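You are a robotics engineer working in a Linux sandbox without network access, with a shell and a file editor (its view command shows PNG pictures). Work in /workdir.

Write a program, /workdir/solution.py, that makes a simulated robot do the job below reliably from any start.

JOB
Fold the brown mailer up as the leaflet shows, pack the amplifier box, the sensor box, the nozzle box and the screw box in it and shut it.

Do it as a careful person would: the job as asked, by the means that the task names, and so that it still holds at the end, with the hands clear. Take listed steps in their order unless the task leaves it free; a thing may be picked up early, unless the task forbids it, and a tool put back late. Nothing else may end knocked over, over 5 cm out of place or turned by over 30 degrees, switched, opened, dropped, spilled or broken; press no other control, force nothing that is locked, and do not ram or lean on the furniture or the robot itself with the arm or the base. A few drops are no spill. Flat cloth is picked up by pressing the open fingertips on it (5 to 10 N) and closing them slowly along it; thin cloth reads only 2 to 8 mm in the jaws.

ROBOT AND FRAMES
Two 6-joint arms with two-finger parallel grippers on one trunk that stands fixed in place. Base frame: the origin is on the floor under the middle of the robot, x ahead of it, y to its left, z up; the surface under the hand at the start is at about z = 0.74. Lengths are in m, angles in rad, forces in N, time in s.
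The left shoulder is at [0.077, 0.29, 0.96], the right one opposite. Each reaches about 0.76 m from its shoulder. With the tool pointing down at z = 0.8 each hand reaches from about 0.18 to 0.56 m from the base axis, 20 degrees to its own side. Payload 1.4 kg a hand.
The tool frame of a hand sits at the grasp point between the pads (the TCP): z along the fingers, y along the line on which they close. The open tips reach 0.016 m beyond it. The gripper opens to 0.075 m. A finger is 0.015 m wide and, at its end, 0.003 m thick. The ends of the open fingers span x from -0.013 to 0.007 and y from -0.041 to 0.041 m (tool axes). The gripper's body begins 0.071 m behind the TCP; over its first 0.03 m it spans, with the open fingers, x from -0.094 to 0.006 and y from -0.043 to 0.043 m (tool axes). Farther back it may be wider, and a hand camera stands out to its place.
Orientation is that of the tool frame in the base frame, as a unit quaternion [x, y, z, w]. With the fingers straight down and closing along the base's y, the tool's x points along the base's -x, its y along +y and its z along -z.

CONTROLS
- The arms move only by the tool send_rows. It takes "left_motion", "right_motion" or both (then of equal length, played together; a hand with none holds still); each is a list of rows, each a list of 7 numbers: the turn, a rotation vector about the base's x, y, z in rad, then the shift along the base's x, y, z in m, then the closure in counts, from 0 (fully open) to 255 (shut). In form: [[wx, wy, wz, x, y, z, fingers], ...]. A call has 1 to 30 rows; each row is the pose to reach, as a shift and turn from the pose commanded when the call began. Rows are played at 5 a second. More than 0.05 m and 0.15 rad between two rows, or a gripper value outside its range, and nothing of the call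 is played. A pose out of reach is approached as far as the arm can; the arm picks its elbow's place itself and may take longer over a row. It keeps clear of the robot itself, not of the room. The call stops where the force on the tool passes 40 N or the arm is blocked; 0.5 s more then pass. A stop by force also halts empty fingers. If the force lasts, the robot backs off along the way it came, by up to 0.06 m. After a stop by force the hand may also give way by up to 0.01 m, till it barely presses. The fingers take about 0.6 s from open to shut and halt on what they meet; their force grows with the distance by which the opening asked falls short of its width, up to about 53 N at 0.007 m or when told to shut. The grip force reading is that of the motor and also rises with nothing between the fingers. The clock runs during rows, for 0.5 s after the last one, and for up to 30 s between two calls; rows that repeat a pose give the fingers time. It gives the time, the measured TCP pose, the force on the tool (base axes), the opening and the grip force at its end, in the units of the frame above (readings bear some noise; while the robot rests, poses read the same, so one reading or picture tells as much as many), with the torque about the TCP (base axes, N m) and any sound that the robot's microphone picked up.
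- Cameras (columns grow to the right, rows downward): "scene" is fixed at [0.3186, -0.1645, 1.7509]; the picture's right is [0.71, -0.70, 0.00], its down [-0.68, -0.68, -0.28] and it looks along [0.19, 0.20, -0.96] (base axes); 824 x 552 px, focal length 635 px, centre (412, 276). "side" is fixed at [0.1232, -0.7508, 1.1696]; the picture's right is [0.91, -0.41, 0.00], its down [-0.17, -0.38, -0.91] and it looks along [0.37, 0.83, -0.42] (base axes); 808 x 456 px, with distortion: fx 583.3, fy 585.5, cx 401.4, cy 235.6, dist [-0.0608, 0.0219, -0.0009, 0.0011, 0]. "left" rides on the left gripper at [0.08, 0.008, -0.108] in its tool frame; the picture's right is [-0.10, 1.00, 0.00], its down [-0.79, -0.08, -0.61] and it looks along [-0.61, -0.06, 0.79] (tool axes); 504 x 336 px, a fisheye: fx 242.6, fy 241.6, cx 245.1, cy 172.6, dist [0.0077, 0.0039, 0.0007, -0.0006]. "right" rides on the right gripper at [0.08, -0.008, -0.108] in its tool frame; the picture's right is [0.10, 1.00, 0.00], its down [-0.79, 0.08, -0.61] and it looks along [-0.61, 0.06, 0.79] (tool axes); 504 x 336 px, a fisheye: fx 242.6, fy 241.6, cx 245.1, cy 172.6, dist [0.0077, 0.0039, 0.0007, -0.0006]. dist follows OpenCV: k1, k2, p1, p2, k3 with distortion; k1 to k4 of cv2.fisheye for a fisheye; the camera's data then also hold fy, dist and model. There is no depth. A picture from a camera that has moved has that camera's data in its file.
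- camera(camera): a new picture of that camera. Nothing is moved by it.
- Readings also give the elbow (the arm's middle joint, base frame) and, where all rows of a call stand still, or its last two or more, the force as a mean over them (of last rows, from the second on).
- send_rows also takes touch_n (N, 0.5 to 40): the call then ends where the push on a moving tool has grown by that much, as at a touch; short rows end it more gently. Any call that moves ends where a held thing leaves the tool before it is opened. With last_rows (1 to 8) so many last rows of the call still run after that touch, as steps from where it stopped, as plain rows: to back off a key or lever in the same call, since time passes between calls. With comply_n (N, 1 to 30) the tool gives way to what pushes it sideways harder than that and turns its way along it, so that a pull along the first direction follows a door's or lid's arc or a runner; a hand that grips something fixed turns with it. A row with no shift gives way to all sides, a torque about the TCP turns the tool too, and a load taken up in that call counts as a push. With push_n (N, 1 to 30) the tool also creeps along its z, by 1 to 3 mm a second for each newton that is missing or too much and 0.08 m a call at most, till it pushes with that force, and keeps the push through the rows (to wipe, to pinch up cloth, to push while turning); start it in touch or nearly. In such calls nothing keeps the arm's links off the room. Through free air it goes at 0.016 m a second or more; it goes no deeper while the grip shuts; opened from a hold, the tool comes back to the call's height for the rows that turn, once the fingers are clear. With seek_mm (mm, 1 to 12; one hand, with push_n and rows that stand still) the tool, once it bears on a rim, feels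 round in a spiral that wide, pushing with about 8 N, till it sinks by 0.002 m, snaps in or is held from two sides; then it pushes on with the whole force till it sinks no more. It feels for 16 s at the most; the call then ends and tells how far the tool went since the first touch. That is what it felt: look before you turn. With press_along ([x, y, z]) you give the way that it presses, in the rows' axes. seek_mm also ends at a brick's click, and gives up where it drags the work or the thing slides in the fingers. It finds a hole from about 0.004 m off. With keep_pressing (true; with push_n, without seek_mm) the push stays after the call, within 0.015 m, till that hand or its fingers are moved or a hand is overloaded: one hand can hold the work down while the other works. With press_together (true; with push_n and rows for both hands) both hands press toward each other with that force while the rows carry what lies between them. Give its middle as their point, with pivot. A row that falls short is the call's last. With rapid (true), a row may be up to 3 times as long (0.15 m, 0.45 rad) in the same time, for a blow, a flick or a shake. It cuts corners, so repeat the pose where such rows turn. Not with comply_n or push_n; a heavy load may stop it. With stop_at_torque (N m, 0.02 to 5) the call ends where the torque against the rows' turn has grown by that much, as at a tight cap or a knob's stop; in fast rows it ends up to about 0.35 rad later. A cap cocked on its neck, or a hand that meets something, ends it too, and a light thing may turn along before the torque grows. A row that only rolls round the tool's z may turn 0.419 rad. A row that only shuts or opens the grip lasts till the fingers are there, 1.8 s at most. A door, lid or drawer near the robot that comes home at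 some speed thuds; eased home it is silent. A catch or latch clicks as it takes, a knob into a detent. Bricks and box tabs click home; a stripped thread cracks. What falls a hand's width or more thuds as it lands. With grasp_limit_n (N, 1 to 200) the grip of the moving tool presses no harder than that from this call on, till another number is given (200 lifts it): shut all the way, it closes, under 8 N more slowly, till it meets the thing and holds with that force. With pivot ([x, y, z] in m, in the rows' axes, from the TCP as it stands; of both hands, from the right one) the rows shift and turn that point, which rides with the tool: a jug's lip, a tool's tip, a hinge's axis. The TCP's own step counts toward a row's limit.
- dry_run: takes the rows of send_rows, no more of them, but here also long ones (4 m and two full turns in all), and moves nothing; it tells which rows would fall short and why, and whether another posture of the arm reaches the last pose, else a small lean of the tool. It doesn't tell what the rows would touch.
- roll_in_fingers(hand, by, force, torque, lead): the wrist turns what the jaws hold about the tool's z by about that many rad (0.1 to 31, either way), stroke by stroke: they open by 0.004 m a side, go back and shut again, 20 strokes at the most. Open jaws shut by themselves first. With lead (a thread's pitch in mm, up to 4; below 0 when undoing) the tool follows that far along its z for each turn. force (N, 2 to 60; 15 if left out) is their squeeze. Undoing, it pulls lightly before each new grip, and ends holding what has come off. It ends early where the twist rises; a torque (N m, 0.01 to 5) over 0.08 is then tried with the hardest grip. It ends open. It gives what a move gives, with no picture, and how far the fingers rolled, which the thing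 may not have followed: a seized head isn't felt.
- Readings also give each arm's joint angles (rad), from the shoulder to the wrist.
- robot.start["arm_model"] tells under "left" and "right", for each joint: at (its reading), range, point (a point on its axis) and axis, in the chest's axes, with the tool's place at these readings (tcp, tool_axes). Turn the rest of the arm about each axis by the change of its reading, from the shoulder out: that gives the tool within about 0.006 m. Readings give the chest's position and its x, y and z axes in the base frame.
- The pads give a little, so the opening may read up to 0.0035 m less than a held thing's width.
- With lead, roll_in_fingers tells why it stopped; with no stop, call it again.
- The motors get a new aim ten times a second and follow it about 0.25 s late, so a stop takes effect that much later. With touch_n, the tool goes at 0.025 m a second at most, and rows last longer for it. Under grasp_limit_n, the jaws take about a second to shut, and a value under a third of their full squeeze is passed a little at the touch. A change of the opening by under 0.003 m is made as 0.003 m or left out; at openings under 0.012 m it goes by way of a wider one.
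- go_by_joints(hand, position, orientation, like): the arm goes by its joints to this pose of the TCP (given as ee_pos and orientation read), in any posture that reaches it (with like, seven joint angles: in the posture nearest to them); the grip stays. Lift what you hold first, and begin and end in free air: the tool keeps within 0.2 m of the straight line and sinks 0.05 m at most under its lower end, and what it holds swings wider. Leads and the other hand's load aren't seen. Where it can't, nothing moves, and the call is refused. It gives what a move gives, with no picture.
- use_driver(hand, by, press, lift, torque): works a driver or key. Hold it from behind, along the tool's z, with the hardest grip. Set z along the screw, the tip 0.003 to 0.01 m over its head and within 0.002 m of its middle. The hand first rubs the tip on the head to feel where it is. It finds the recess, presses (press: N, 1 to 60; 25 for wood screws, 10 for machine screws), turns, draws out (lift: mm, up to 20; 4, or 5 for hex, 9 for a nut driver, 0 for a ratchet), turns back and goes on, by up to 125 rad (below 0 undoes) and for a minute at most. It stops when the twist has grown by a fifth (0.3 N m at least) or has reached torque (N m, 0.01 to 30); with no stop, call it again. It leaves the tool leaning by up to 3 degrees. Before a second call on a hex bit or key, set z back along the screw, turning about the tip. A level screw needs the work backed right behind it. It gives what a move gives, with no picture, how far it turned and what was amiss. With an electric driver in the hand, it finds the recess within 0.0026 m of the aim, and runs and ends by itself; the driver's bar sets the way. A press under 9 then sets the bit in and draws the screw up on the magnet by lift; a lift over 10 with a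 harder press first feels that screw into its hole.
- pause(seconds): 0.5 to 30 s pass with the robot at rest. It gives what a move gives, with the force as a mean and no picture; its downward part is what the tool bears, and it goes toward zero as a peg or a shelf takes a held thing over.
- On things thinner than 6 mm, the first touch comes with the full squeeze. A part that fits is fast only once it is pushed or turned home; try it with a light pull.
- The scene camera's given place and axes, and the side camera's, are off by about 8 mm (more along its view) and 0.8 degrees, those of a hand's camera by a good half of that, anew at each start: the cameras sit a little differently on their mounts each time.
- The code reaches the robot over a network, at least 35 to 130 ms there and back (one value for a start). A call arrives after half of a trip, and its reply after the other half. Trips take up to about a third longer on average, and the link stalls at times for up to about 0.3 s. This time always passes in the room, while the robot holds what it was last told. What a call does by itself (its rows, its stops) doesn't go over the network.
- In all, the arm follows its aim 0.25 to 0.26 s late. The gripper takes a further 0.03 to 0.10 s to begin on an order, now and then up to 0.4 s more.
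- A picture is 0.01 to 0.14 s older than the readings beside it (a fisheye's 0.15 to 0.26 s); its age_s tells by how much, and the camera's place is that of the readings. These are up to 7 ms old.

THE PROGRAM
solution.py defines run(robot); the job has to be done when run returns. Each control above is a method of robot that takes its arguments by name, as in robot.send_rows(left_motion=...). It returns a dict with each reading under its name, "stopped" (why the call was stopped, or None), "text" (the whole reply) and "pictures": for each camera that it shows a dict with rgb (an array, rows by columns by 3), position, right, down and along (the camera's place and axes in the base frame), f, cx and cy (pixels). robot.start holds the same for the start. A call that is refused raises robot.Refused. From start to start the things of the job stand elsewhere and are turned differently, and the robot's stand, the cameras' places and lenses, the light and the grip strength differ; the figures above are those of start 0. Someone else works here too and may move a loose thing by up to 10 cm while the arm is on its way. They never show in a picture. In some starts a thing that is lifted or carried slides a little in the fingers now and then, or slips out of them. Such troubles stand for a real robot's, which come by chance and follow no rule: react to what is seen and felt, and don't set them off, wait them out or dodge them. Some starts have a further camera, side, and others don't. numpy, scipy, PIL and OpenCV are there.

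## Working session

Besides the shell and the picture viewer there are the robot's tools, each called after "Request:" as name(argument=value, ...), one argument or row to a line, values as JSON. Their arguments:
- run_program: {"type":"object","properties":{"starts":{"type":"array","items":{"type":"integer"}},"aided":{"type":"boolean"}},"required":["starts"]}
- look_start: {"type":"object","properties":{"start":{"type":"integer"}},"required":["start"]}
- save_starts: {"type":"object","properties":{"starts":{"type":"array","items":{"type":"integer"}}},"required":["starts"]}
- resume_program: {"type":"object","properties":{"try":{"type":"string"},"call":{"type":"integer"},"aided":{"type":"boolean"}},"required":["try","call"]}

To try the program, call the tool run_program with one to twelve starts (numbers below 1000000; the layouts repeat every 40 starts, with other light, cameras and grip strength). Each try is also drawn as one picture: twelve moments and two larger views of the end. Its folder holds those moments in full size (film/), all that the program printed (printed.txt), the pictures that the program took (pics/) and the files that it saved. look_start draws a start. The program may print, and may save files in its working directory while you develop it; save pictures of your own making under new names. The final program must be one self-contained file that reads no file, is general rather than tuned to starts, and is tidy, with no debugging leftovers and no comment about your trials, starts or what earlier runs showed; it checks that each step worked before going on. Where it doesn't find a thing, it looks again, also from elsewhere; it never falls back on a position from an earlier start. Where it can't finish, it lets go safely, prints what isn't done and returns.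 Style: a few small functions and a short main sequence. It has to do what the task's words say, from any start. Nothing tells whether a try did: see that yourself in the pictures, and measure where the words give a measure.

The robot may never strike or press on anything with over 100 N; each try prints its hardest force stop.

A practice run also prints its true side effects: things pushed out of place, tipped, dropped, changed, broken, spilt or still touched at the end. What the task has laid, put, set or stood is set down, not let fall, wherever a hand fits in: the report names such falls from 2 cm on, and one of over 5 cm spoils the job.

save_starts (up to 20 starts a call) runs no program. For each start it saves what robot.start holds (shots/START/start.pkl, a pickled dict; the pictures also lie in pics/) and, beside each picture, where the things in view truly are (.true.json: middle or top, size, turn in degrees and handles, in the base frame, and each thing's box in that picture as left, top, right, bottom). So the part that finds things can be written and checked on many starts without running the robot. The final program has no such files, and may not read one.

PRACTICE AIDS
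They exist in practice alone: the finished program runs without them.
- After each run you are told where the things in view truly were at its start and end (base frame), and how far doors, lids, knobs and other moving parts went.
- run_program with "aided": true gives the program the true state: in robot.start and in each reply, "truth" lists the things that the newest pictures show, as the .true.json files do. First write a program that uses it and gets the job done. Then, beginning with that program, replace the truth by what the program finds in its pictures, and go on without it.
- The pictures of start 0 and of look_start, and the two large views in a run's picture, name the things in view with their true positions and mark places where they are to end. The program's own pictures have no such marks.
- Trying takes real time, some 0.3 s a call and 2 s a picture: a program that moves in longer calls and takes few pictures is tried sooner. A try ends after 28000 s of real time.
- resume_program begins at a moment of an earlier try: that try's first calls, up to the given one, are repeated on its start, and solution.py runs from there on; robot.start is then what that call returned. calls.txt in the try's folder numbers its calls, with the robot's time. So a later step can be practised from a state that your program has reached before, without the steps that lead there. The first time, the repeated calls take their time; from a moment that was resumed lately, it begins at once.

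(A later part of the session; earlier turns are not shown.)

```bash
cd /workdir; cat src/f_look.py src/k_main.py
```

```text
# ---------------------------------------------------------------- finding things

SIZES = {"amplifier": (84, 36), "sensor": (56, 38), "nozzle": (72, 28), "screw": (46, 34)}
COLOURS = {"amplifier": (175, 172, 168), "nozzle": (190, 155, 55), "screw": (50, 110, 65), "sensor": (45, 80, 145)}
GREY, BROWN, LABEL, PRINT = (118, 122, 128), (115, 88, 60), (190, 188, 184), (150, 148, 145)
BOX_HEIGHT = 0.018
TABLE_SIZE = np.array([0.445, 0.85])
SQUARE = np.array([(1, 1), (1, -1), (-1, -1), (-1, 1)]) / 2


def box_picture(name, ground, yaw, foot, cell):
    """How a box looks in a plan of its top, in which its foot appears shifted."""
    size = MM * np.array(SIZES[name])
    half = int((np.linalg.norm(size) / 2 + 0.004) / cell)
    picture = np.full((4 * (2 * half + 1),) * 2 + (3,), ground, np.uint8)
    top, label, text = (SQUARE * size * share @ turn([0, 0, yaw])[:2, :2].T for share in (1, 0.84, (0.7, 0.58)))
    for corners, colour in ((np.r_[top, top + foot], 0.65 * np.array(COLOURS[name])), (top, COLOURS[name]),
                            (label, LABEL), (text, PRINT)):
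        hull = cv2.convexHull(np.int32(16 * (4 * (corners[:, ::-1] / cell + half) + 1.5)))
        cv2.fillConvexPoly(picture, hull, tuple(map(float, colour)), shift=4)
    return cv2.resize(picture, None, fx=0.25, fy=0.25, interpolation=cv2.INTER_AREA).astype(np.float32)


def tints(rgb):
    """Brightness and two colour differences, on a scale on which the light only adds a constant."""
    return np.log(cv2.GaussianBlur(rgb, (0, 0), 0.7) + 8) @ np.float32([[0.3, 0.7, -0.6], [0.3, 0, 1.2], [0.3, -0.7, -0.6]])


def match_box(view, name, ground, low, high, cell, yaws):
    """The pose in a rectangle of the table at which the picture looks most like a box, and how much so."""
    xs, ys = (np.arange(a - 0.05, b + 0.05, cell) for a, b in zip(low, high))
    plan = tints(view.plan(view.rgb, xs, ys, TABLE + BOX_HEIGHT).astype(np.float32))
    sight = view.T[:3, 3] - np.r_[np.add(low, high) / 2, TABLE]
    best = -1, None
    for yaw in yaws:
        picture = box_picture(name, ground, yaw, BOX_HEIGHT * sight[:2] / sight[2], cell)
        near = cv2.dilate(np.uint8((picture != ground).any(2)), np.ones((2 * round(0.004 / cell) + 1,) * 2))
        scores = cv2.matchTemplate(plan, tints(picture), cv2.TM_CCOEFF_NORMED, mask=near if ground == BROWN else None)
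        _, score, _, (j, i) = cv2.minMaxLoc(np.nan_to_num(scores, posinf=0))
        if score > best[0]:
            best = score, flat(xs[i + len(picture) // 2], ys[j + len(picture) // 2], yaw)
    return best


def find_box(view, name, low, high, ground=GREY):
    """A box's pose and how well it is seen."""
    _, box = match_box(view, name, ground, low, high, 0.003, np.radians(np.arange(0, 180, 10)))
    return match_box(view, name, ground, box[:2, 3] - 0.005, box[:2, 3] + 0.005, MM,
                     yaw_of(box) + np.radians(np.arange(-12, 13, 1.5)))


def rises(grey):
    """How much a plan's brightness rises at each of its rows."""
    rise = np.clip(np.log(grey[4:] + 4) - np.log(grey[:-4] + 4), -0.5, 0.5)
    return np.pad((rise * (grey[4:] * grey[:-4] > 0)).mean(1), 2)


def find_table(grey, view, blank):
    """The table's part before the leaflet, as its near right and its far left corner."""
    cell, (x, y) = 0.002, blank[:2, 3]
    deep, wide = np.int32(np.round(TABLE_SIZE / cell))
    xs = x + np.arange(-0.3, TABLE_SIZE[0], cell)
    edge, foot = (rises(view.plan(grey, xs, y + np.arange(-half, half, cell))) for half in (0.38, 0.15))
    near = xs[np.argmax(edge[:-deep] + 0.3 * foot[deep:])]
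    ys = y + np.arange(-0.6, 0.6, cell)
    sides = rises(view.plan(grey, near + np.arange(0.03, 0.55, cell), ys).T)
    right = ys[np.argmax(sides[:-wide] - sides[wide:])]
    return np.array([near, right]), np.array([near, right]) + TABLE_SIZE


def cover(view, solids, zoom=1):
    """The pixels that these convex solids hide."""
    mask = np.zeros(np.multiply(view.grey.shape, zoom), np.uint8)
    pixels = np.int32(16 * np.clip(zoom * view.project(np.concatenate(solids)) - 0.5, -5000, 5000))
    for corners in np.split(pixels, np.cumsum([len(solid) for solid in solids])[:-1]):
        cv2.fillConvexPoly(mask, cv2.convexHull(corners), 1, shift=4)
    return mask


def filled(card):
    """Count what is enclosed by card as card."""
    outlines, _ = cv2.findContours(np.uint8(card > 0), cv2.RETR_EXTERNAL, cv2.CHAIN_APPROX_SIMPLE)
    inside = cv2.drawContours(np.zeros(card.shape, np.uint8), outlines, -1, 1, cv2.FILLED)
    return np.where(cv2.erode(inside, np.ones((5, 5))), 1, card)


def fit_mailer(view, card, expected, first):
    """Shift, turn and bend the expected mailer till it covers the card in the picture and nothing else.
    Returns how well it does so, and the mailer."""
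    ears = [name for name in PANELS if "ear" in name[0]]
    names = ["back", "lid"] + ears
    names += [name for name in PANELS if name not in names and name != "floor"]
    if expected.angles["inner", 1] and expected.angles["inner", -1]:
        names = ["back", "lid", "flap", ("wing", 1), ("wing", -1)]
    cost = np.array([1, 1, 2] + [0.3 if name in ears else {"lid": 1.5, "back": 10}.get(name, 4) for name in names])
    moves = list(np.eye(len(cost)))
    moves.insert(5, moves[3] - moves[4])
    card = cv2.resize(card, None, fx=2, fy=2)

    def shape(x):
        return Mailer(expected.place @ pose(turn([0, 0, x[2] / 150]), [x[0] * MM, x[1] * MM, 0]),
                      expected.angles | {name: expected.angles[name] + by for name, by in zip(names, x[3:])})

    def score(x):
        solids = shape(x).solids()
        if min(solid[:, 2].min() for solid in solids) < TABLE - 0.0015:
            return -np.inf
        mask = cover(view, solids, 2)
        return cv2.mean(card, mask)[0] * cv2.countNonZero(mask) / 4 - cost @ np.abs(x)

    x = np.zeros(len(cost))
    best = score(x)
    for count, steps in (first, (10, (12, 6, 3, 1.5)), (None, (6, 3, 1.5, 0.7))):
        for step in steps:
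            before = -np.inf
            while best > before + 3:
                before = best
                for move, by in product(moves[:count], (step, -step)):
                    while (new := score(x + by * move)) > best:
                        x, best = x + by * move, new
    return best, shape(x)


class Eye:
    """The calibrated scene camera, and what it has learnt of the room from its first picture."""

    def __init__(self, hands, view, blank):
        self.hands, self.T = hands, view.T
        self.table = low, high = find_table(view.grey * self.free(view), view, blank)
        corners = (low + high + [0.2, 0]) / 2 + SQUARE * (high - low + [0.17, -0.03])
        top = cover(view, [np.c_[corners, np.full(4, TABLE)]]) > 0
        card = cover(view, Mailer(blank).solids())
        self.brown = np.median(view.brown[top & (card == 0)]), np.median(view.brown[card > 0])
        self.dark = np.where(top, -1.0, 0.5) * np.median(view.grey[card > 0])
        drawings = np.uint8(self.card(view) > -0.3) > cv2.dilate(card, np.ones((7, 7)))
        self.plain = 1 - cv2.dilate(np.uint8(drawings), np.ones((3, 3)))

    def free(self, view):
        return 1 - cover(view, [solid for arm in self.hands.both for solid in arm.solids()])

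    def card(self, view):
        """For each pixel 1 where it shows card and -1 where it does not."""
        table, card = self.brown
        return np.float32(np.clip(np.minimum(4 * (view.brown - (table + card) / 2) / (card - table),
                                             (view.grey - self.dark) / 15), -1, 1))

    def view(self, arm=None):
        if arm:
            return View(self.hands.picture(arm.name), arm.true_pose() @ arm.lens)
        return View(self.hands.picture("scene"), self.T)

    def mailer(self, place, *shapes):
        """The mailer as it lies now. The search starts from this place, with each of these sets of angles."""
        view = self.view()
        card = filled(self.card(view) * self.plain * self.free(view))
        fits = []
        for first in ((6, (4, 2)), (3, (64, 32, 16, 8, 4, 2)), (2, (64, 32, 16, 8))):
            fits += [fit_mailer(view, card, Mailer(place, angles), first) for angles in shapes]
            score, mailer = max(fits, key=lambda fit: fit[0])
            self.quality = score / card[card > 0].sum()
            if self.quality > 0.95:
                break
        if self.quality < 0.8:
            raise Failed("the mailer does not look as it should")
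        return mailer

    def boxes(self, names):
        """Where these boxes are on the table. The hands' cameras look for what the scene camera misses."""
        found, (low, high) = {}, self.table
        for arm in (None, *self.hands.both):
            if arm:
                self.hands.travel({arm: [pose(attitude(0, 5, 0), [0.42, 0.25 * arm.side, 1.0])]})
            view = self.view(arm)
            if arm:
                park(self.hands, arm)
            for name in set(names) - set(found):
                score, box = find_box(view, name, low, high + [0.1, 0])
                print('   box', name, '%.2f' % score, box[:2, 3] / MM)
                if score > 0.6:
                    found[name] = box
            if len(found) == len(names):
                break
        return found

    def packed(self, mailer, name):
        middle, reach = mailer.place[:2, 3], np.array([0.035, 0.065])
        score, box = find_box(self.view(), name, middle - reach, middle + reach, BROWN)
        print('   packed', name, '%.2f' % score, apply(inverse(mailer.place), box[:3, 3]) / MM)
        return score > 0.62


# ---------------------------------------------------------------- the job

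def work_places(eye, blank):
    """Where the mailer is folded: first with its lid to one side, then with it away from the robot."""
    (near, right), (_, left) = eye.table
    side = np.sign(blank[1, 0])
    y = np.clip([-0.06 * side, 0], right + 0.25, left - 0.25)
    return flat(np.clip(near + 0.19, 0.39, 0.44), y[0], side * np.pi / 2), flat(max(0.39, near + 0.1), y[1], 0)


def pair(name, degrees):
    return {(name, side): degrees for side in (1, -1)}


def side_wall(side):
    return {(name, side): 90 for name in ("outer", "top", "inner")}


FLAT = {}
BACK_UP = {"back": 95, "lid": -23} | pair("back ear", -44)
WALLS_UP = BACK_UP | {"front": 97} | pair("front ear", -44)
EARS_IN = {"front": 82, "back": 82, "lid": -22} | pair("front ear", 90) | pair("back ear", 90)
UPRIGHT = EARS_IN | {"front": 90, "back": 90}
OPEN_BOX = UPRIGHT | side_wall(1) | side_wall(-1)
WINGS_IN = OPEN_BOX | pair("wing", 90)
CLOSED = WINGS_IN | {"lid": 90, "flap": 90}


def make_room(hands, eye, mailer):
    """Set aside the boxes that lie where the mailer is folded."""
    zones, moved = busy_zones(mailer.place, *eye.places), set()
    for _ in range(9):
        boxes = eye.boxes(SLOTS)
        for name in SLOTS.keys() - boxes.keys():
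            raise Failed(f"the {name} box was not found")
        names = [name for name in in_the_way(hands, zones, boxes) if name not in moved]
        if not names:
            return eye.mailer(mailer.place, FLAT)
        if set_aside(hands, eye, zones, names[0], boxes):
            moved.add(names[0])
    raise Failed("the boxes could not be set aside")


def lay_sideways(hands, eye, mailer):
    place = eye.places[0]
    for _ in range(10):
        if np.less(gap(mailer.place, place), [0.018, 0.08]).all():
            return mailer
        guess = stroke(hands, mailer.place, place, eye.table[0][0] + 0.02)
        park(hands)
        mailer = eye.mailer(guess, FLAT)
    raise Failed("the blank could not be turned")


def raise_back(hands, eye, mailer):
    fold_back(hands, Mailer(mailer.place))
    mailer = eye.mailer(mailer.place, BACK_UP, FLAT)
    if mailer.angles["back"] < 70:
        raise Failed("the back wall is not up")
    return mailer


def raise_front(hands, eye, mailer):
    shape = {name: mailer.angles[name] for name in ("back", "lid")}
    fold_front(hands, Mailer(mailer.place, shape),
               lambda m: Mailer(eye.mailer(m.place, BACK_UP | {"front": 10}).place, shape))
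    mailer = eye.mailer(mailer.place, WALLS_UP, BACK_UP)
    if mailer.angles["front"] < 70:
        raise Failed("the front wall is not up")
    return mailer


def lay_upright(hands, eye, mailer):
    turn_upright(hands, mailer, eye.places[1])
    return eye.mailer(eye.places[1], WALLS_UP)


def fold_ears(hands, eye, mailer):
    shape = WALLS_UP | {"front": 82, "back": 82}
    for arm in hands.both:
        mailer = Mailer(mailer.place, EARS_IN)
        hold_floor(hands, mailer, hands.other(arm), 0.071)
        for name in EAR_ARCS:
            fold_ear(hands, mailer, arm, name)
        leave_floor(hands, mailer, hands.other(arm))
        park(hands)
        shapes = [shape | {(name, arm.side): 90 for name in names} for names in (EAR_ARCS, ["front ear"], ["back ear"], [])]
        mailer, shape = eye.mailer(mailer.place, *shapes), shapes[0]
    return mailer


def roll_side(hands, eye, mailer, arm, before):
    holder, mailer = hands.other(arm), Mailer(mailer.place)
    hold_floor(hands, mailer, holder, 0.04)
    hands.move({holder: [along(mailer.place, 0, 4 * arm.side, -17)]})
    if not before:
        right_walls(hands, mailer, arm)
    lift_side(hands, mailer, arm)
    dbg(hands, 'lifted', (arm.name,))
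    tuck_side(hands, mailer, arm)
    dbg(hands, 'tucked', (arm.name,))
    clicked = seat_wall(hands, mailer, arm)
    leave_floor(hands, mailer, holder)
    park(hands)
    mailer = eye.mailer(mailer.place, UPRIGHT | before | side_wall(arm.side), UPRIGHT | before)
    if not clicked:
        raise Failed(f"the {arm.name} wall has not clicked in")
    return mailer


def roll_right(hands, eye, mailer):
    return roll_side(hands, eye, mailer, hands.right, {})


def roll_left(hands, eye, mailer):
    return roll_side(hands, eye, mailer, hands.left, side_wall(-1))


def pack_box(hands, eye, mailer, name):
    put = False
    for _ in range(5):
        box = eye.boxes([name]).get(name)
        if box is None and not put:
            break
        if box is None or within(rectangle(mailer.place, -54, 54, 90), box[:2, 3]) > 0:
            return mailer
        put = stow(hands, eye, mailer, name, box)
        mailer = eye.mailer(mailer.place, OPEN_BOX, OPEN_BOX | {"lid": 5})
        if eye.packed(mailer, name):
            return mailer
    raise Failed(f"the {name} box is not packed")


def pack(hands, eye, mailer):
    for name in SLOTS:
        mailer = pack_box(hands, eye, mailer, name)
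    return mailer


def fold_wings(hands, eye, mailer):
    shape = {"front": 90, "back": 90, "lid": mailer.angles["back"] + mailer.angles["lid"] - 90}
    for arm in (hands.right, hands.left):
        mailer = Mailer(mailer.place, shape)
        hold_front(hands, mailer, hands.other(arm))
        bend_wing(hands, mailer, arm)
        fold_wing(hands, mailer, arm)
        leave_front(hands, mailer, hands.other(arm))
        park(hands)
        mailer = eye.mailer(mailer.place, WINGS_IN, OPEN_BOX | {("wing", -1): 90}, OPEN_BOX)
    return mailer


def shut(hands, eye, mailer):
    mailer = Mailer(mailer.place, {"front": 90, "back": 90, "lid": mailer.angles["back"] + mailer.angles["lid"] - 90})
    hold_front(hands, mailer, hands.right)
    bend_flap(hands, mailer, hands.left)
    shut_lid(hands, mailer, hands.left)
    return eye.mailer(mailer.place, CLOSED, WINGS_IN)


STEPS = [make_room, lay_sideways, raise_back, raise_front, lay_upright, fold_ears, roll_right, roll_left, pack, fold_wings, shut]
```

```bash
cd /workdir; cat src/g_fold.py src/h_sides.py
```

```text
# ---------------------------------------------------------------- folding

DOWN = np.array([0, 0, -1.0])


def at(frame, x, y, z, yaw=0, lean=0, toward=0, pad=0.0):
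    """A hand's pose in a frame, in mm and degrees. With pad, the place is that of the point so
    far along the closing line, as a rule one fingertip."""
    return frame @ pose(attitude(yaw, lean, toward), MM * np.array([x, y, z])) @ pose(p=[0, -pad * MM, 0])


def along(frame, *force):
    return frame[:3, :3] @ np.array(force, float)


def polar(radius, degrees):
    return radius * np.cos(np.radians(degrees)), radius * np.sin(np.radians(degrees))


def turned(frame, degrees):
    return frame @ pose(turn([0, 0, np.radians(degrees)]))


def above(T, height):
    return shifted(T, [0, 0, height * MM])


def landing(T):
    """The last centimetre of a way down, in steps short enough for a soft touch."""
    return [above(T, height) for height in (14, 11, 8, 5, 2.5, 0)]


def edge_lift(R, side, shapes, panel, spot, hinge, squeeze, opening=OPEN):
    """The path on which an open hand's outer pad bears on a flat panel's edge and carries it up.
    shapes are the mailers that it passes through."""
    def hand(shape, out=0.0):
        return pose(R, shape.point(panel, *spot) + out * MM * shape.outward(panel) - R[:, 1] * side * opening / 2)

    first, inward = shapes[0], -shapes[0].outward(panel)
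    path = [(above(hand(first, 7), 50), opening), *landing(hand(first, 7)), 3 * DOWN,
            (hand(first), 0.6 * squeeze * inward + 3 * DOWN), (hand(first, -2), squeeze * inward + 2 * DOWN)]
    path += [(hand(shape, -2), squeeze * unit((hinge - shape.point(panel, *spot)) * [1, 1, 0.6]))
             for shape in shapes[1:]]
    return path + [SLACK, hand(shapes[3], 25)]


def run_paths(hands, paths, speed=0.07):
    """Go to the paths' beginnings briskly and follow them with care."""
    return (hands.travel({arm: path[:1] for arm, path in paths.items()})
            or hands.move({arm: path[1:] for arm, path in paths.items()}, speed=speed))


def press_path(T, push):
    return [(above(T, 70), SHUT), *landing(T), push]


def drag(hands, points, places, force=5):
    """Press each hand's shut fingers on a point of the mailer and take it through these places."""
    paths = {}
    for arm, point in points.items():
        R = attitude(-90 * arm.side, 20, -90 * arm.side)
        track = [pose(R, apply(place, np.r_[point, CARD + MM])) for place in places]
        down = np.array([0, 0, -force])
        paths[arm] = [(above(track[0], 70), SHUT), *landing(track[0]), down]
        paths[arm] += [(B, down + 0.55 * force * unit(B[:3, 3] - A[:3, 3])) for A, B in zip(track, track[1:])]
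        paths[arm] += [track[-1], down, SLACK, above(track[-1], 70)]
    hands.travel({arm: path[:1] for arm, path in paths.items()})
    hands.move({arm: path[1:] for arm, path in paths.items()}, speed=0.08)


SPOTS = MM * np.array([(u, side * v) for u, v in ((-83, 115), (83, 115), (0, 135), (0, 180), (175, 105), (240, 50))
                       for side in (1, -1)])


def stroke(hands, mailer, goal, near, force=7):
    """Drag the flat blank toward a goal, turning it by 50 degrees at most. The fingers hold best
    on small panels far from the middle."""
    share = min(1, np.radians(50) / (gap(mailer, goal)[1] + 1e-9))
    places = [between(mailer, goal, t) for t in np.linspace(0, share, 7)]
    tracks = np.array([apply(place, np.c_[SPOTS, np.zeros(len(SPOTS))]) for place in places])
    beyond = np.maximum(0, near - tracks[..., 0].min(0)) + np.maximum(0, tracks[..., 0].max(0) - 0.56)
    points = {arm: SPOTS[np.argmax((arm.side * tracks[..., 1]).min(0) - 10 * beyond)] for arm in hands.both}
    drag(hands, points, places, force)
    return places[4]


def touch(shape, panel, spot, R, force=0, drag=0):
    """A waypoint on which shut fingers push a panel on, sliding toward its crease if there is drag."""
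    return pose(R, shape.point(panel, *spot)), force * (shape.normal(panel) - drag * shape.outward(panel))


def back_off(T, by):
    return T @ pose(p=[0, 0, -by * MM])


# ---------------------------------------------------------------- back and front wall, lid to one side

RISE = [(50, 60, 7, 0), (70, 60, 7, 0), (90, 58, 7.5, 0), (110, 54, 8, 0.2), (130, 46, 8, 0.45)]
FLATTEN = [(140, 27, 13, 0.45), (147, 22, 22, 0.45)]
EASE = [(138, 27, 6, 0.45), (125, 35, 2, 0.45), (105, 45, 0, 0), (80, 55, 0, 0), (55, 58, 0, 0)]


def lid_and_front_hand(hands, mailer):
    return (hands.left, hands.right) if mailer.place[1, 0] > 0 else (hands.right, hands.left)


def facing(mailer, yaw, lean, toward):
    """A hand's attitude, counted from the mailer's axis that points away from the robot."""
    return turned(mailer.place, -90 * np.sign(mailer.place[1, 0]))[:3, :3] @ attitude(yaw, lean, toward)


def inward(mailer, arm, lean):
    return facing(mailer, 0, lean, -90 * arm.side)


def wall_arc(mailer, arm, wall, spot, rows):
    return [touch(mailer.bent({wall: angle}), wall, spot, inward(mailer, arm, lean), force, drag)
            for angle, lean, force, drag in rows]


def flatten_wall(hands, mailer, arm, wall, spot):
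    """Press a wall down and keep it there till its crease has set."""
    hands.move({arm: wall_arc(mailer, arm, wall, spot, FLATTEN)}, speed=0.04)
    hands.robot.pause(seconds=20)
    dbg(hands, 'flat')
    hands.move({arm: wall_arc(mailer, arm, wall, spot, EASE)}, speed=0.07)
    hands.move({arm: [back_off(arm.goal, 60), shifted(back_off(arm.goal, 60), [0, 0.12 * arm.side, 0])]}, speed=0.15)


def swing_lid(hands, mailer, arm):
    """Raise the tuck flap's edge off the table, take the flap and swing the lid and back wall up by it."""
    shapes = [mailer.bent({"back": min(0.3 * a, 5), "lid": a - min(0.3 * a, 5), "flap": min(0.3 * a, 7)})
              for a in (0, 3, 7, 12, 18, 24, 30, 36, 40)]
    path = edge_lift(inward(mailer, arm, 7), arm.side, shapes, "flap", (270, 0), mailer.point("back", 54, 0, 1.5), 10.5)
    run_paths(hands, {arm: path[:10]})
    hands.move({arm: path[10:]}, speed=0.1)
    dbg(hands, 'lifted')
    R = inward(mailer, arm, 60)
    ready, under = (pose(R, mailer.point("floor", u, 0, 6) - arm.side * R[:, 1] * 0.0275) for u in (290, 242))
    hands.move({arm: [(above(ready, 45), 0.055), above(ready, 15)]})
    hands.move({arm: [ready, under]}, speed=0.04)

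    def swung(back, lid, force=1):
        shape = mailer.bent({"back": back, "lid": lid})
        return (pose(inward(mailer, arm, max(18, 90 - back - lid)), shape.point("flap", 237, 0, 1.5)),
                force * (3 * shape.normal("flap") + 2 * shape.outward("flap")))

    hands.move({arm: [(swung(8, 12)[0], 0.015), SHUT, swung(10, 14, 0), swung(25, 15), swung(45, 15), swung(75, 12)]}, speed=0.1)
    dbg(hands, 'swung')
    hands.move({arm: [swung(45, 12, 0), 0.05, back_off(swung(45, 12)[0], 70)]})


def fold_back(hands, mailer):
    arm, holder = lid_and_front_hand(hands, mailer)
    u = mailer.place[:3, 0]
    R = inward(mailer, holder, 58)
    run_paths(hands, {holder: press_path(pose(R, mailer.point("floor", -10, 0, 4)), 15 * DOWN + 5 * u)})
    swing_lid(hands, mailer, arm)
    dbg(hands, 'let go')
    hands.move({arm: [(wall_arc(mailer, arm, "back", (304, 0), [(25, 50, 0, 0)])[0][0], SHUT),
                      *wall_arc(mailer, arm, "back", (224, 0), [(10, 60, 0, 0)]),
                      *wall_arc(mailer, arm, "back", (109, 0), [(28, 60, 0, 0)])]}, speed=0.15)
    hands.move({arm: wall_arc(mailer, arm, "back", (104, 0), RISE + [(138, 30, 15, 0.45)])})
    dbg(hands, '138')
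    shape = mailer.bent({"back": 138})
    hands.move({holder: [SLACK, back_off(holder.goal, 90),
                         *[touch(shape.bent({"lid": a}), "lid", (207, 0), R, 0) for a in (10,)],
                         *[touch(shape.bent({"lid": a}), "lid", (207, 0), R, 0)[0] for a in (-15,)],
                         (touch(shape.bent({"lid": -40}), "lid", (207, 0), R, 0)[0], -2.5 * shape.bent({"lid": -40}).normal("lid"))]})
    hands.robot.pause(seconds=10)
    dbg(hands, 'lid back')
    hands.move({holder: [(back_off(holder.goal, 170), SLACK)]})
    flatten_wall(hands, mailer, arm, "back", (104, 0))
    park(hands)


def fold_front(hands, mailer, look):
    lifter, arm = lid_and_front_hand(hands, mailer)
    spot = lambda r: (-54 - r, -30 * lifter.side)
    slope = 90 - mailer.angles["back"] - mailer.angles["lid"]
    grip = pose(turn(mailer.place[:3, 1] * np.radians(slope)) @ facing(mailer, 0, 10, 0), mailer.point("flap", 240, 0, 1.5))
    hands.travel({lifter: [(above(back_off(grip, 50), 20), OPEN)],
                arm: [(wall_arc(mailer, arm, "front", spot(110), [(25, 60, 0, 0)])[0][0], SHUT)]})
    hands.move({lifter: [grip, SHUT, grip, above(grip, 70)]})
    dbg(hands, 'lifted')
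    hands.move({arm: wall_arc(mailer, arm, "front", spot(80), [(4, 60, 0, 0)])
                + wall_arc(mailer, arm, "front", spot(30), [(10, 60, 0, 0)])}, speed=0.08)
    hands.move({lifter: [above(grip, 4), 0.03, OPEN, back_off(grip, 60)]})
    dbg(hands, 'propped')
    mailer = look(mailer)
    hold = pose(facing(mailer, 0, 25, 0), mailer.point("floor", 9, 10 * lifter.side, 4))
    hands.move({lifter: [(above(hold, 230), SHUT), above(hold, 30)]})
    hands.move({lifter: [above(hold, 24), above(hold, 20), above(hold, 17), *landing(hold), 17 * DOWN]}, speed=0.07)
    dbg(hands, 'held')
    mailer = look(mailer)
    hands.move({arm: wall_arc(mailer, arm, "front", spot(46), [(15, 60, 3, 0), (25, 60, 6, 0), (37, 60, 7, 0)] + RISE + [(139, 44, 13, 0.45)])}, speed=0.07)
    dbg(hands, '130')
    hands.move({lifter: [SLACK, above(lifter.goal, 230)]})
    flatten_wall(hands, mailer, arm, "front", spot(51))
    park(hands)


def turn_upright(hands, mailer, place):
    """Lift the mailer by its tuck flap and set it down at this place."""
    arm = lid_and_front_hand(hands, mailer)[0]

    def grip(share):
        shape = Mailer(between(mailer.place, place, share), mailer.angles)
        return shape.frame("flap") @ pose(turn([0, np.radians(87), 0]) @ attitude(-90 * arm.side, 67, -90 * arm.side),
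                                          MM * np.array([243, 40 * arm.side, 1.5]))

    hands.travel({arm: [(above(back_off(grip(0), 30), 50), OPEN)]})
    hands.move({arm: [grip(0), SHUT, grip(0), *[above(grip(share), 55) for share in (0, 0.33, 0.66, 1)],
                      above(grip(1), 3), 0.03, OPEN, above(back_off(grip(1), 60), 40)]})
    park(hands)


# ---------------------------------------------------------------- ears and side walls, lid away from the robot

def astride(mailer, side, inward, forward):
    """The attitude of a hand that comes from one side, with its closing line across the side wall."""
    return mailer.place[:3, :3] @ turn([-side * np.radians(inward), 0, 0]) @ attitude(0, forward, 0)


def aside(mailer, T, side, v=230, z=170):
    """A pose moved out to one side of the mailer and up."""
    u = apply(inverse(mailer.place), T[:3, 3])[0]
    return pose(T[:3, :3], apply(mailer.place, [u, side * v * MM, z * MM]))


def hold_floor(hands, mailer, arm, opening):
    """Press on the floor with spread fingers, which also keep the front and back wall from leaning in."""
    T = at(mailer.place, 0, 24 * arm.side, 4, -90 * arm.side, 40, -90 * arm.side)
    hands.travel({arm: [(aside(mailer, T, arm.side), SHUT), above(back_off(T, 60), 70), above(T, 25)]})
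    hands.move({arm: [above(T, 18), opening, *landing(T), 15 * DOWN]}, speed=0.07)


def leave_floor(hands, mailer, arm):
    T = arm.goal
    hands.move({arm: [SLACK, above(T, 8), 0.02, above(back_off(T, 60), 70), aside(mailer, T, arm.side)]}, speed=0.15)


EAR_ARCS = {"front ear": [(-70, 90, 35, 90), (-30, 90, 35, 90), (15, 90, 35, 90), (60, 90, 38, 90), (95, 90, 42, 90),
                          (118, 90, 45, 85), (138, 90, 45, 80)],
            "back ear": [(-72, 0, 58, 90), (-30, 0, 58, 90), (15, 0, 58, 88), (60, 20, 56, 80), (95, 50, 54, 70),
                         (118, 72, 52, 63), (136, 82, 49, 59)]}


def fold_ear(hands, mailer, arm, name):
    side, ear = arm.side, (name, arm.side)
    end = 1 if name == "back ear" else -1
    path = [touch(mailer.bent({ear: angle}), ear, (74 * end, 129 * side),
                  mailer.place[:3, :3] @ attitude(-yaw * side, lean, -toward * side), 2 * (angle > -50))
            for angle, yaw, lean, toward in EAR_ARCS[name]]
    first, last = shifted(path[0][0], along(mailer.place, 0.014 * end, 0.004 * side, 0)), path[3][0]
    hands.move({arm: [(aside(mailer, first, side, 210, 110), SHUT), aside(mailer, first, side, 170, 40), first]}, speed=0.15)
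    hands.move({arm: path}, speed=0.08)
    hands.robot.pause(seconds=15)
    hands.move({arm: [(path[-2][0], SLACK), path[-3][0], last]}, speed=0.06)
    hands.move({arm: [aside(mailer, last, side, 150, 45), aside(mailer, last, side, 200, 110)]}, speed=0.15)


def right_walls(hands, mailer, arm):
    """Push the front and the back wall up till their ears stand on the floor."""
    side = arm.side
    for wall, end, yaw, lean in (("front", -1, 90, 40), ("back", 1, 0, 68)):
        R = mailer.place[:3, :3] @ attitude(-yaw * side, lean, -90 * side)
        ready, near, home = (touch(mailer.bent({wall: angle}), wall, (90 * end, 76 * side), R, force)
                             for angle, force in ((45, 0), (75, 0), (94, 4)))
        first = shifted(ready[0], along(mailer.place, 0.005 * end, 0, 0.008))
        hands.move({arm: [(aside(mailer, first, side, 200, 110), SHUT), aside(mailer, first, side, 140, 50), first]}, speed=0.15)
        hands.move({arm: [near, home, home[0], (first, SLACK)]}, speed=0.05)
        hands.move({arm: [aside(mailer, first, side, 140, 50), aside(mailer, first, side, 200, 110)]}, speed=0.15)


def rolled(mailer, side, outer, bend):
    return mailer.bent({("outer", side): outer, ("top", side): bend / 2, ("inner", side): bend / 2})


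def lift_path(mailer, side, top, squeeze):
    shapes = [rolled(mailer, side, a - min(0.3 * a, 8), 2 * min(0.3 * a, 8)) for a in (0, 4, 9, 15, 22, 30, 38, 46) if a <= top]
    return edge_lift(astride(mailer, side, 9, 16), side, shapes, ("inner", side), (-8, side * 214.5),
                     mailer.point("floor", -8, side * 93, 1.5), squeeze, 0.045)


# The three creases' angles, how far from the last one the upper fingertip pushes, the opening,
# the hand's lean inward and forward, and the push.
HOOK = [(2, 0, 0, 66, 0, 52, 5, 0), (2, 0, 0, 40, 0, 54, 5, 0), (6, 0, 0, 18, 0, 56, 8, 0), (20, 3, 6, 18, 0, 58, 10, 2),
        (40, 5, 10, 18, 10, 58, 14, 2.5), (65, 5, 10, 18, 35, 58, 18, 3), (88, 8, 10, 18, 45, 58, 22, 4)]
TUCK = [(90, 25, 12, 18, 45, 56, 24, 8), (90, 50, 12, 18, 45, 48, 26, 8.5), (90, 75, 12, 18, 45, 35, 26, 9),
        (90, 95, 15, 19, 45, 22, 26, 9.5), (90, 92, 45, 24, 42, 8, 30, 5.5)]


def side_path(mailer, side, rows):
    path, inner = [], ("inner", side)
    for *angles, reach, opening, lean, forward, force in rows:
        shape = mailer.bent(dict(zip((("outer", side), ("top", side), inner), angles)))
        R = astride(mailer, side, lean, forward)
        tip = shape.point(inner, 0, side * (158 + reach))
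        path.append((pose(R, tip + R[:, 1] * side * opening * MM / 2), opening * MM, force * shape.normal(inner)))
    return path


def lift_side(hands, mailer, arm, rounds=((38, 9.5), (46, 9))):
    for top, squeeze in rounds:
        run_paths(hands, {arm: lift_path(mailer, arm.side, top, squeeze)})


def tuck_side(hands, mailer, arm):
    path = side_path(mailer, arm.side, HOOK + TUCK)
    first = shifted(path[0][0], along(mailer.place, 0, 0.012 * arm.side, 0))
    hands.travel({arm: [(above(first, 40), SHUT), above(first, 12)]})
    hands.move({arm: path}, speed=0.07)


def seat_wall(hands, mailer, arm):
    """Pinch the double wall and press on it with the palm, till its tabs click into the floor."""
    def hand(u, z, forward):
        return pose(astride(mailer, arm.side, 0, forward), apply(mailer.place, MM * np.array([u, 90 * arm.side, z])))

    home, force = hand(42, 15, 52), 15
    hands.move({arm: [(hand(18, 32, 40), 0.042, SLACK), hand(42, 28, 52), hand(42, 19, 52)]}, speed=0.05)
    hands.heard, arm.bearing = "", PALM
    hands.move({arm: [SHUT, SLACK]})
    dbg(hands, 'pinched', (arm.name,))
    for grip in (7, 7, 7, 4, 12):
        stopped = hands.move({arm: [(home, force * DOWN), home, home, home]}, grasp_limit_n=grip)
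        dbg(hands, 'pressed %.0f' % force, (arm.name,))
        if hands.heard.count("click") > 1:
            break
        force += -4 if stopped else np.clip(36 - np.linalg.norm(arm.force), -4, 8)
    hands.move({arm: [0.014, (hand(42, 20, 52), SLACK), 0.04, hand(10, 85, 40), aside(mailer, hand(0, 0, 30), arm.side)]},
               grasp_limit_n=200)
    arm.bearing = FINGERTIPS
    return "click" in hands.heard
```

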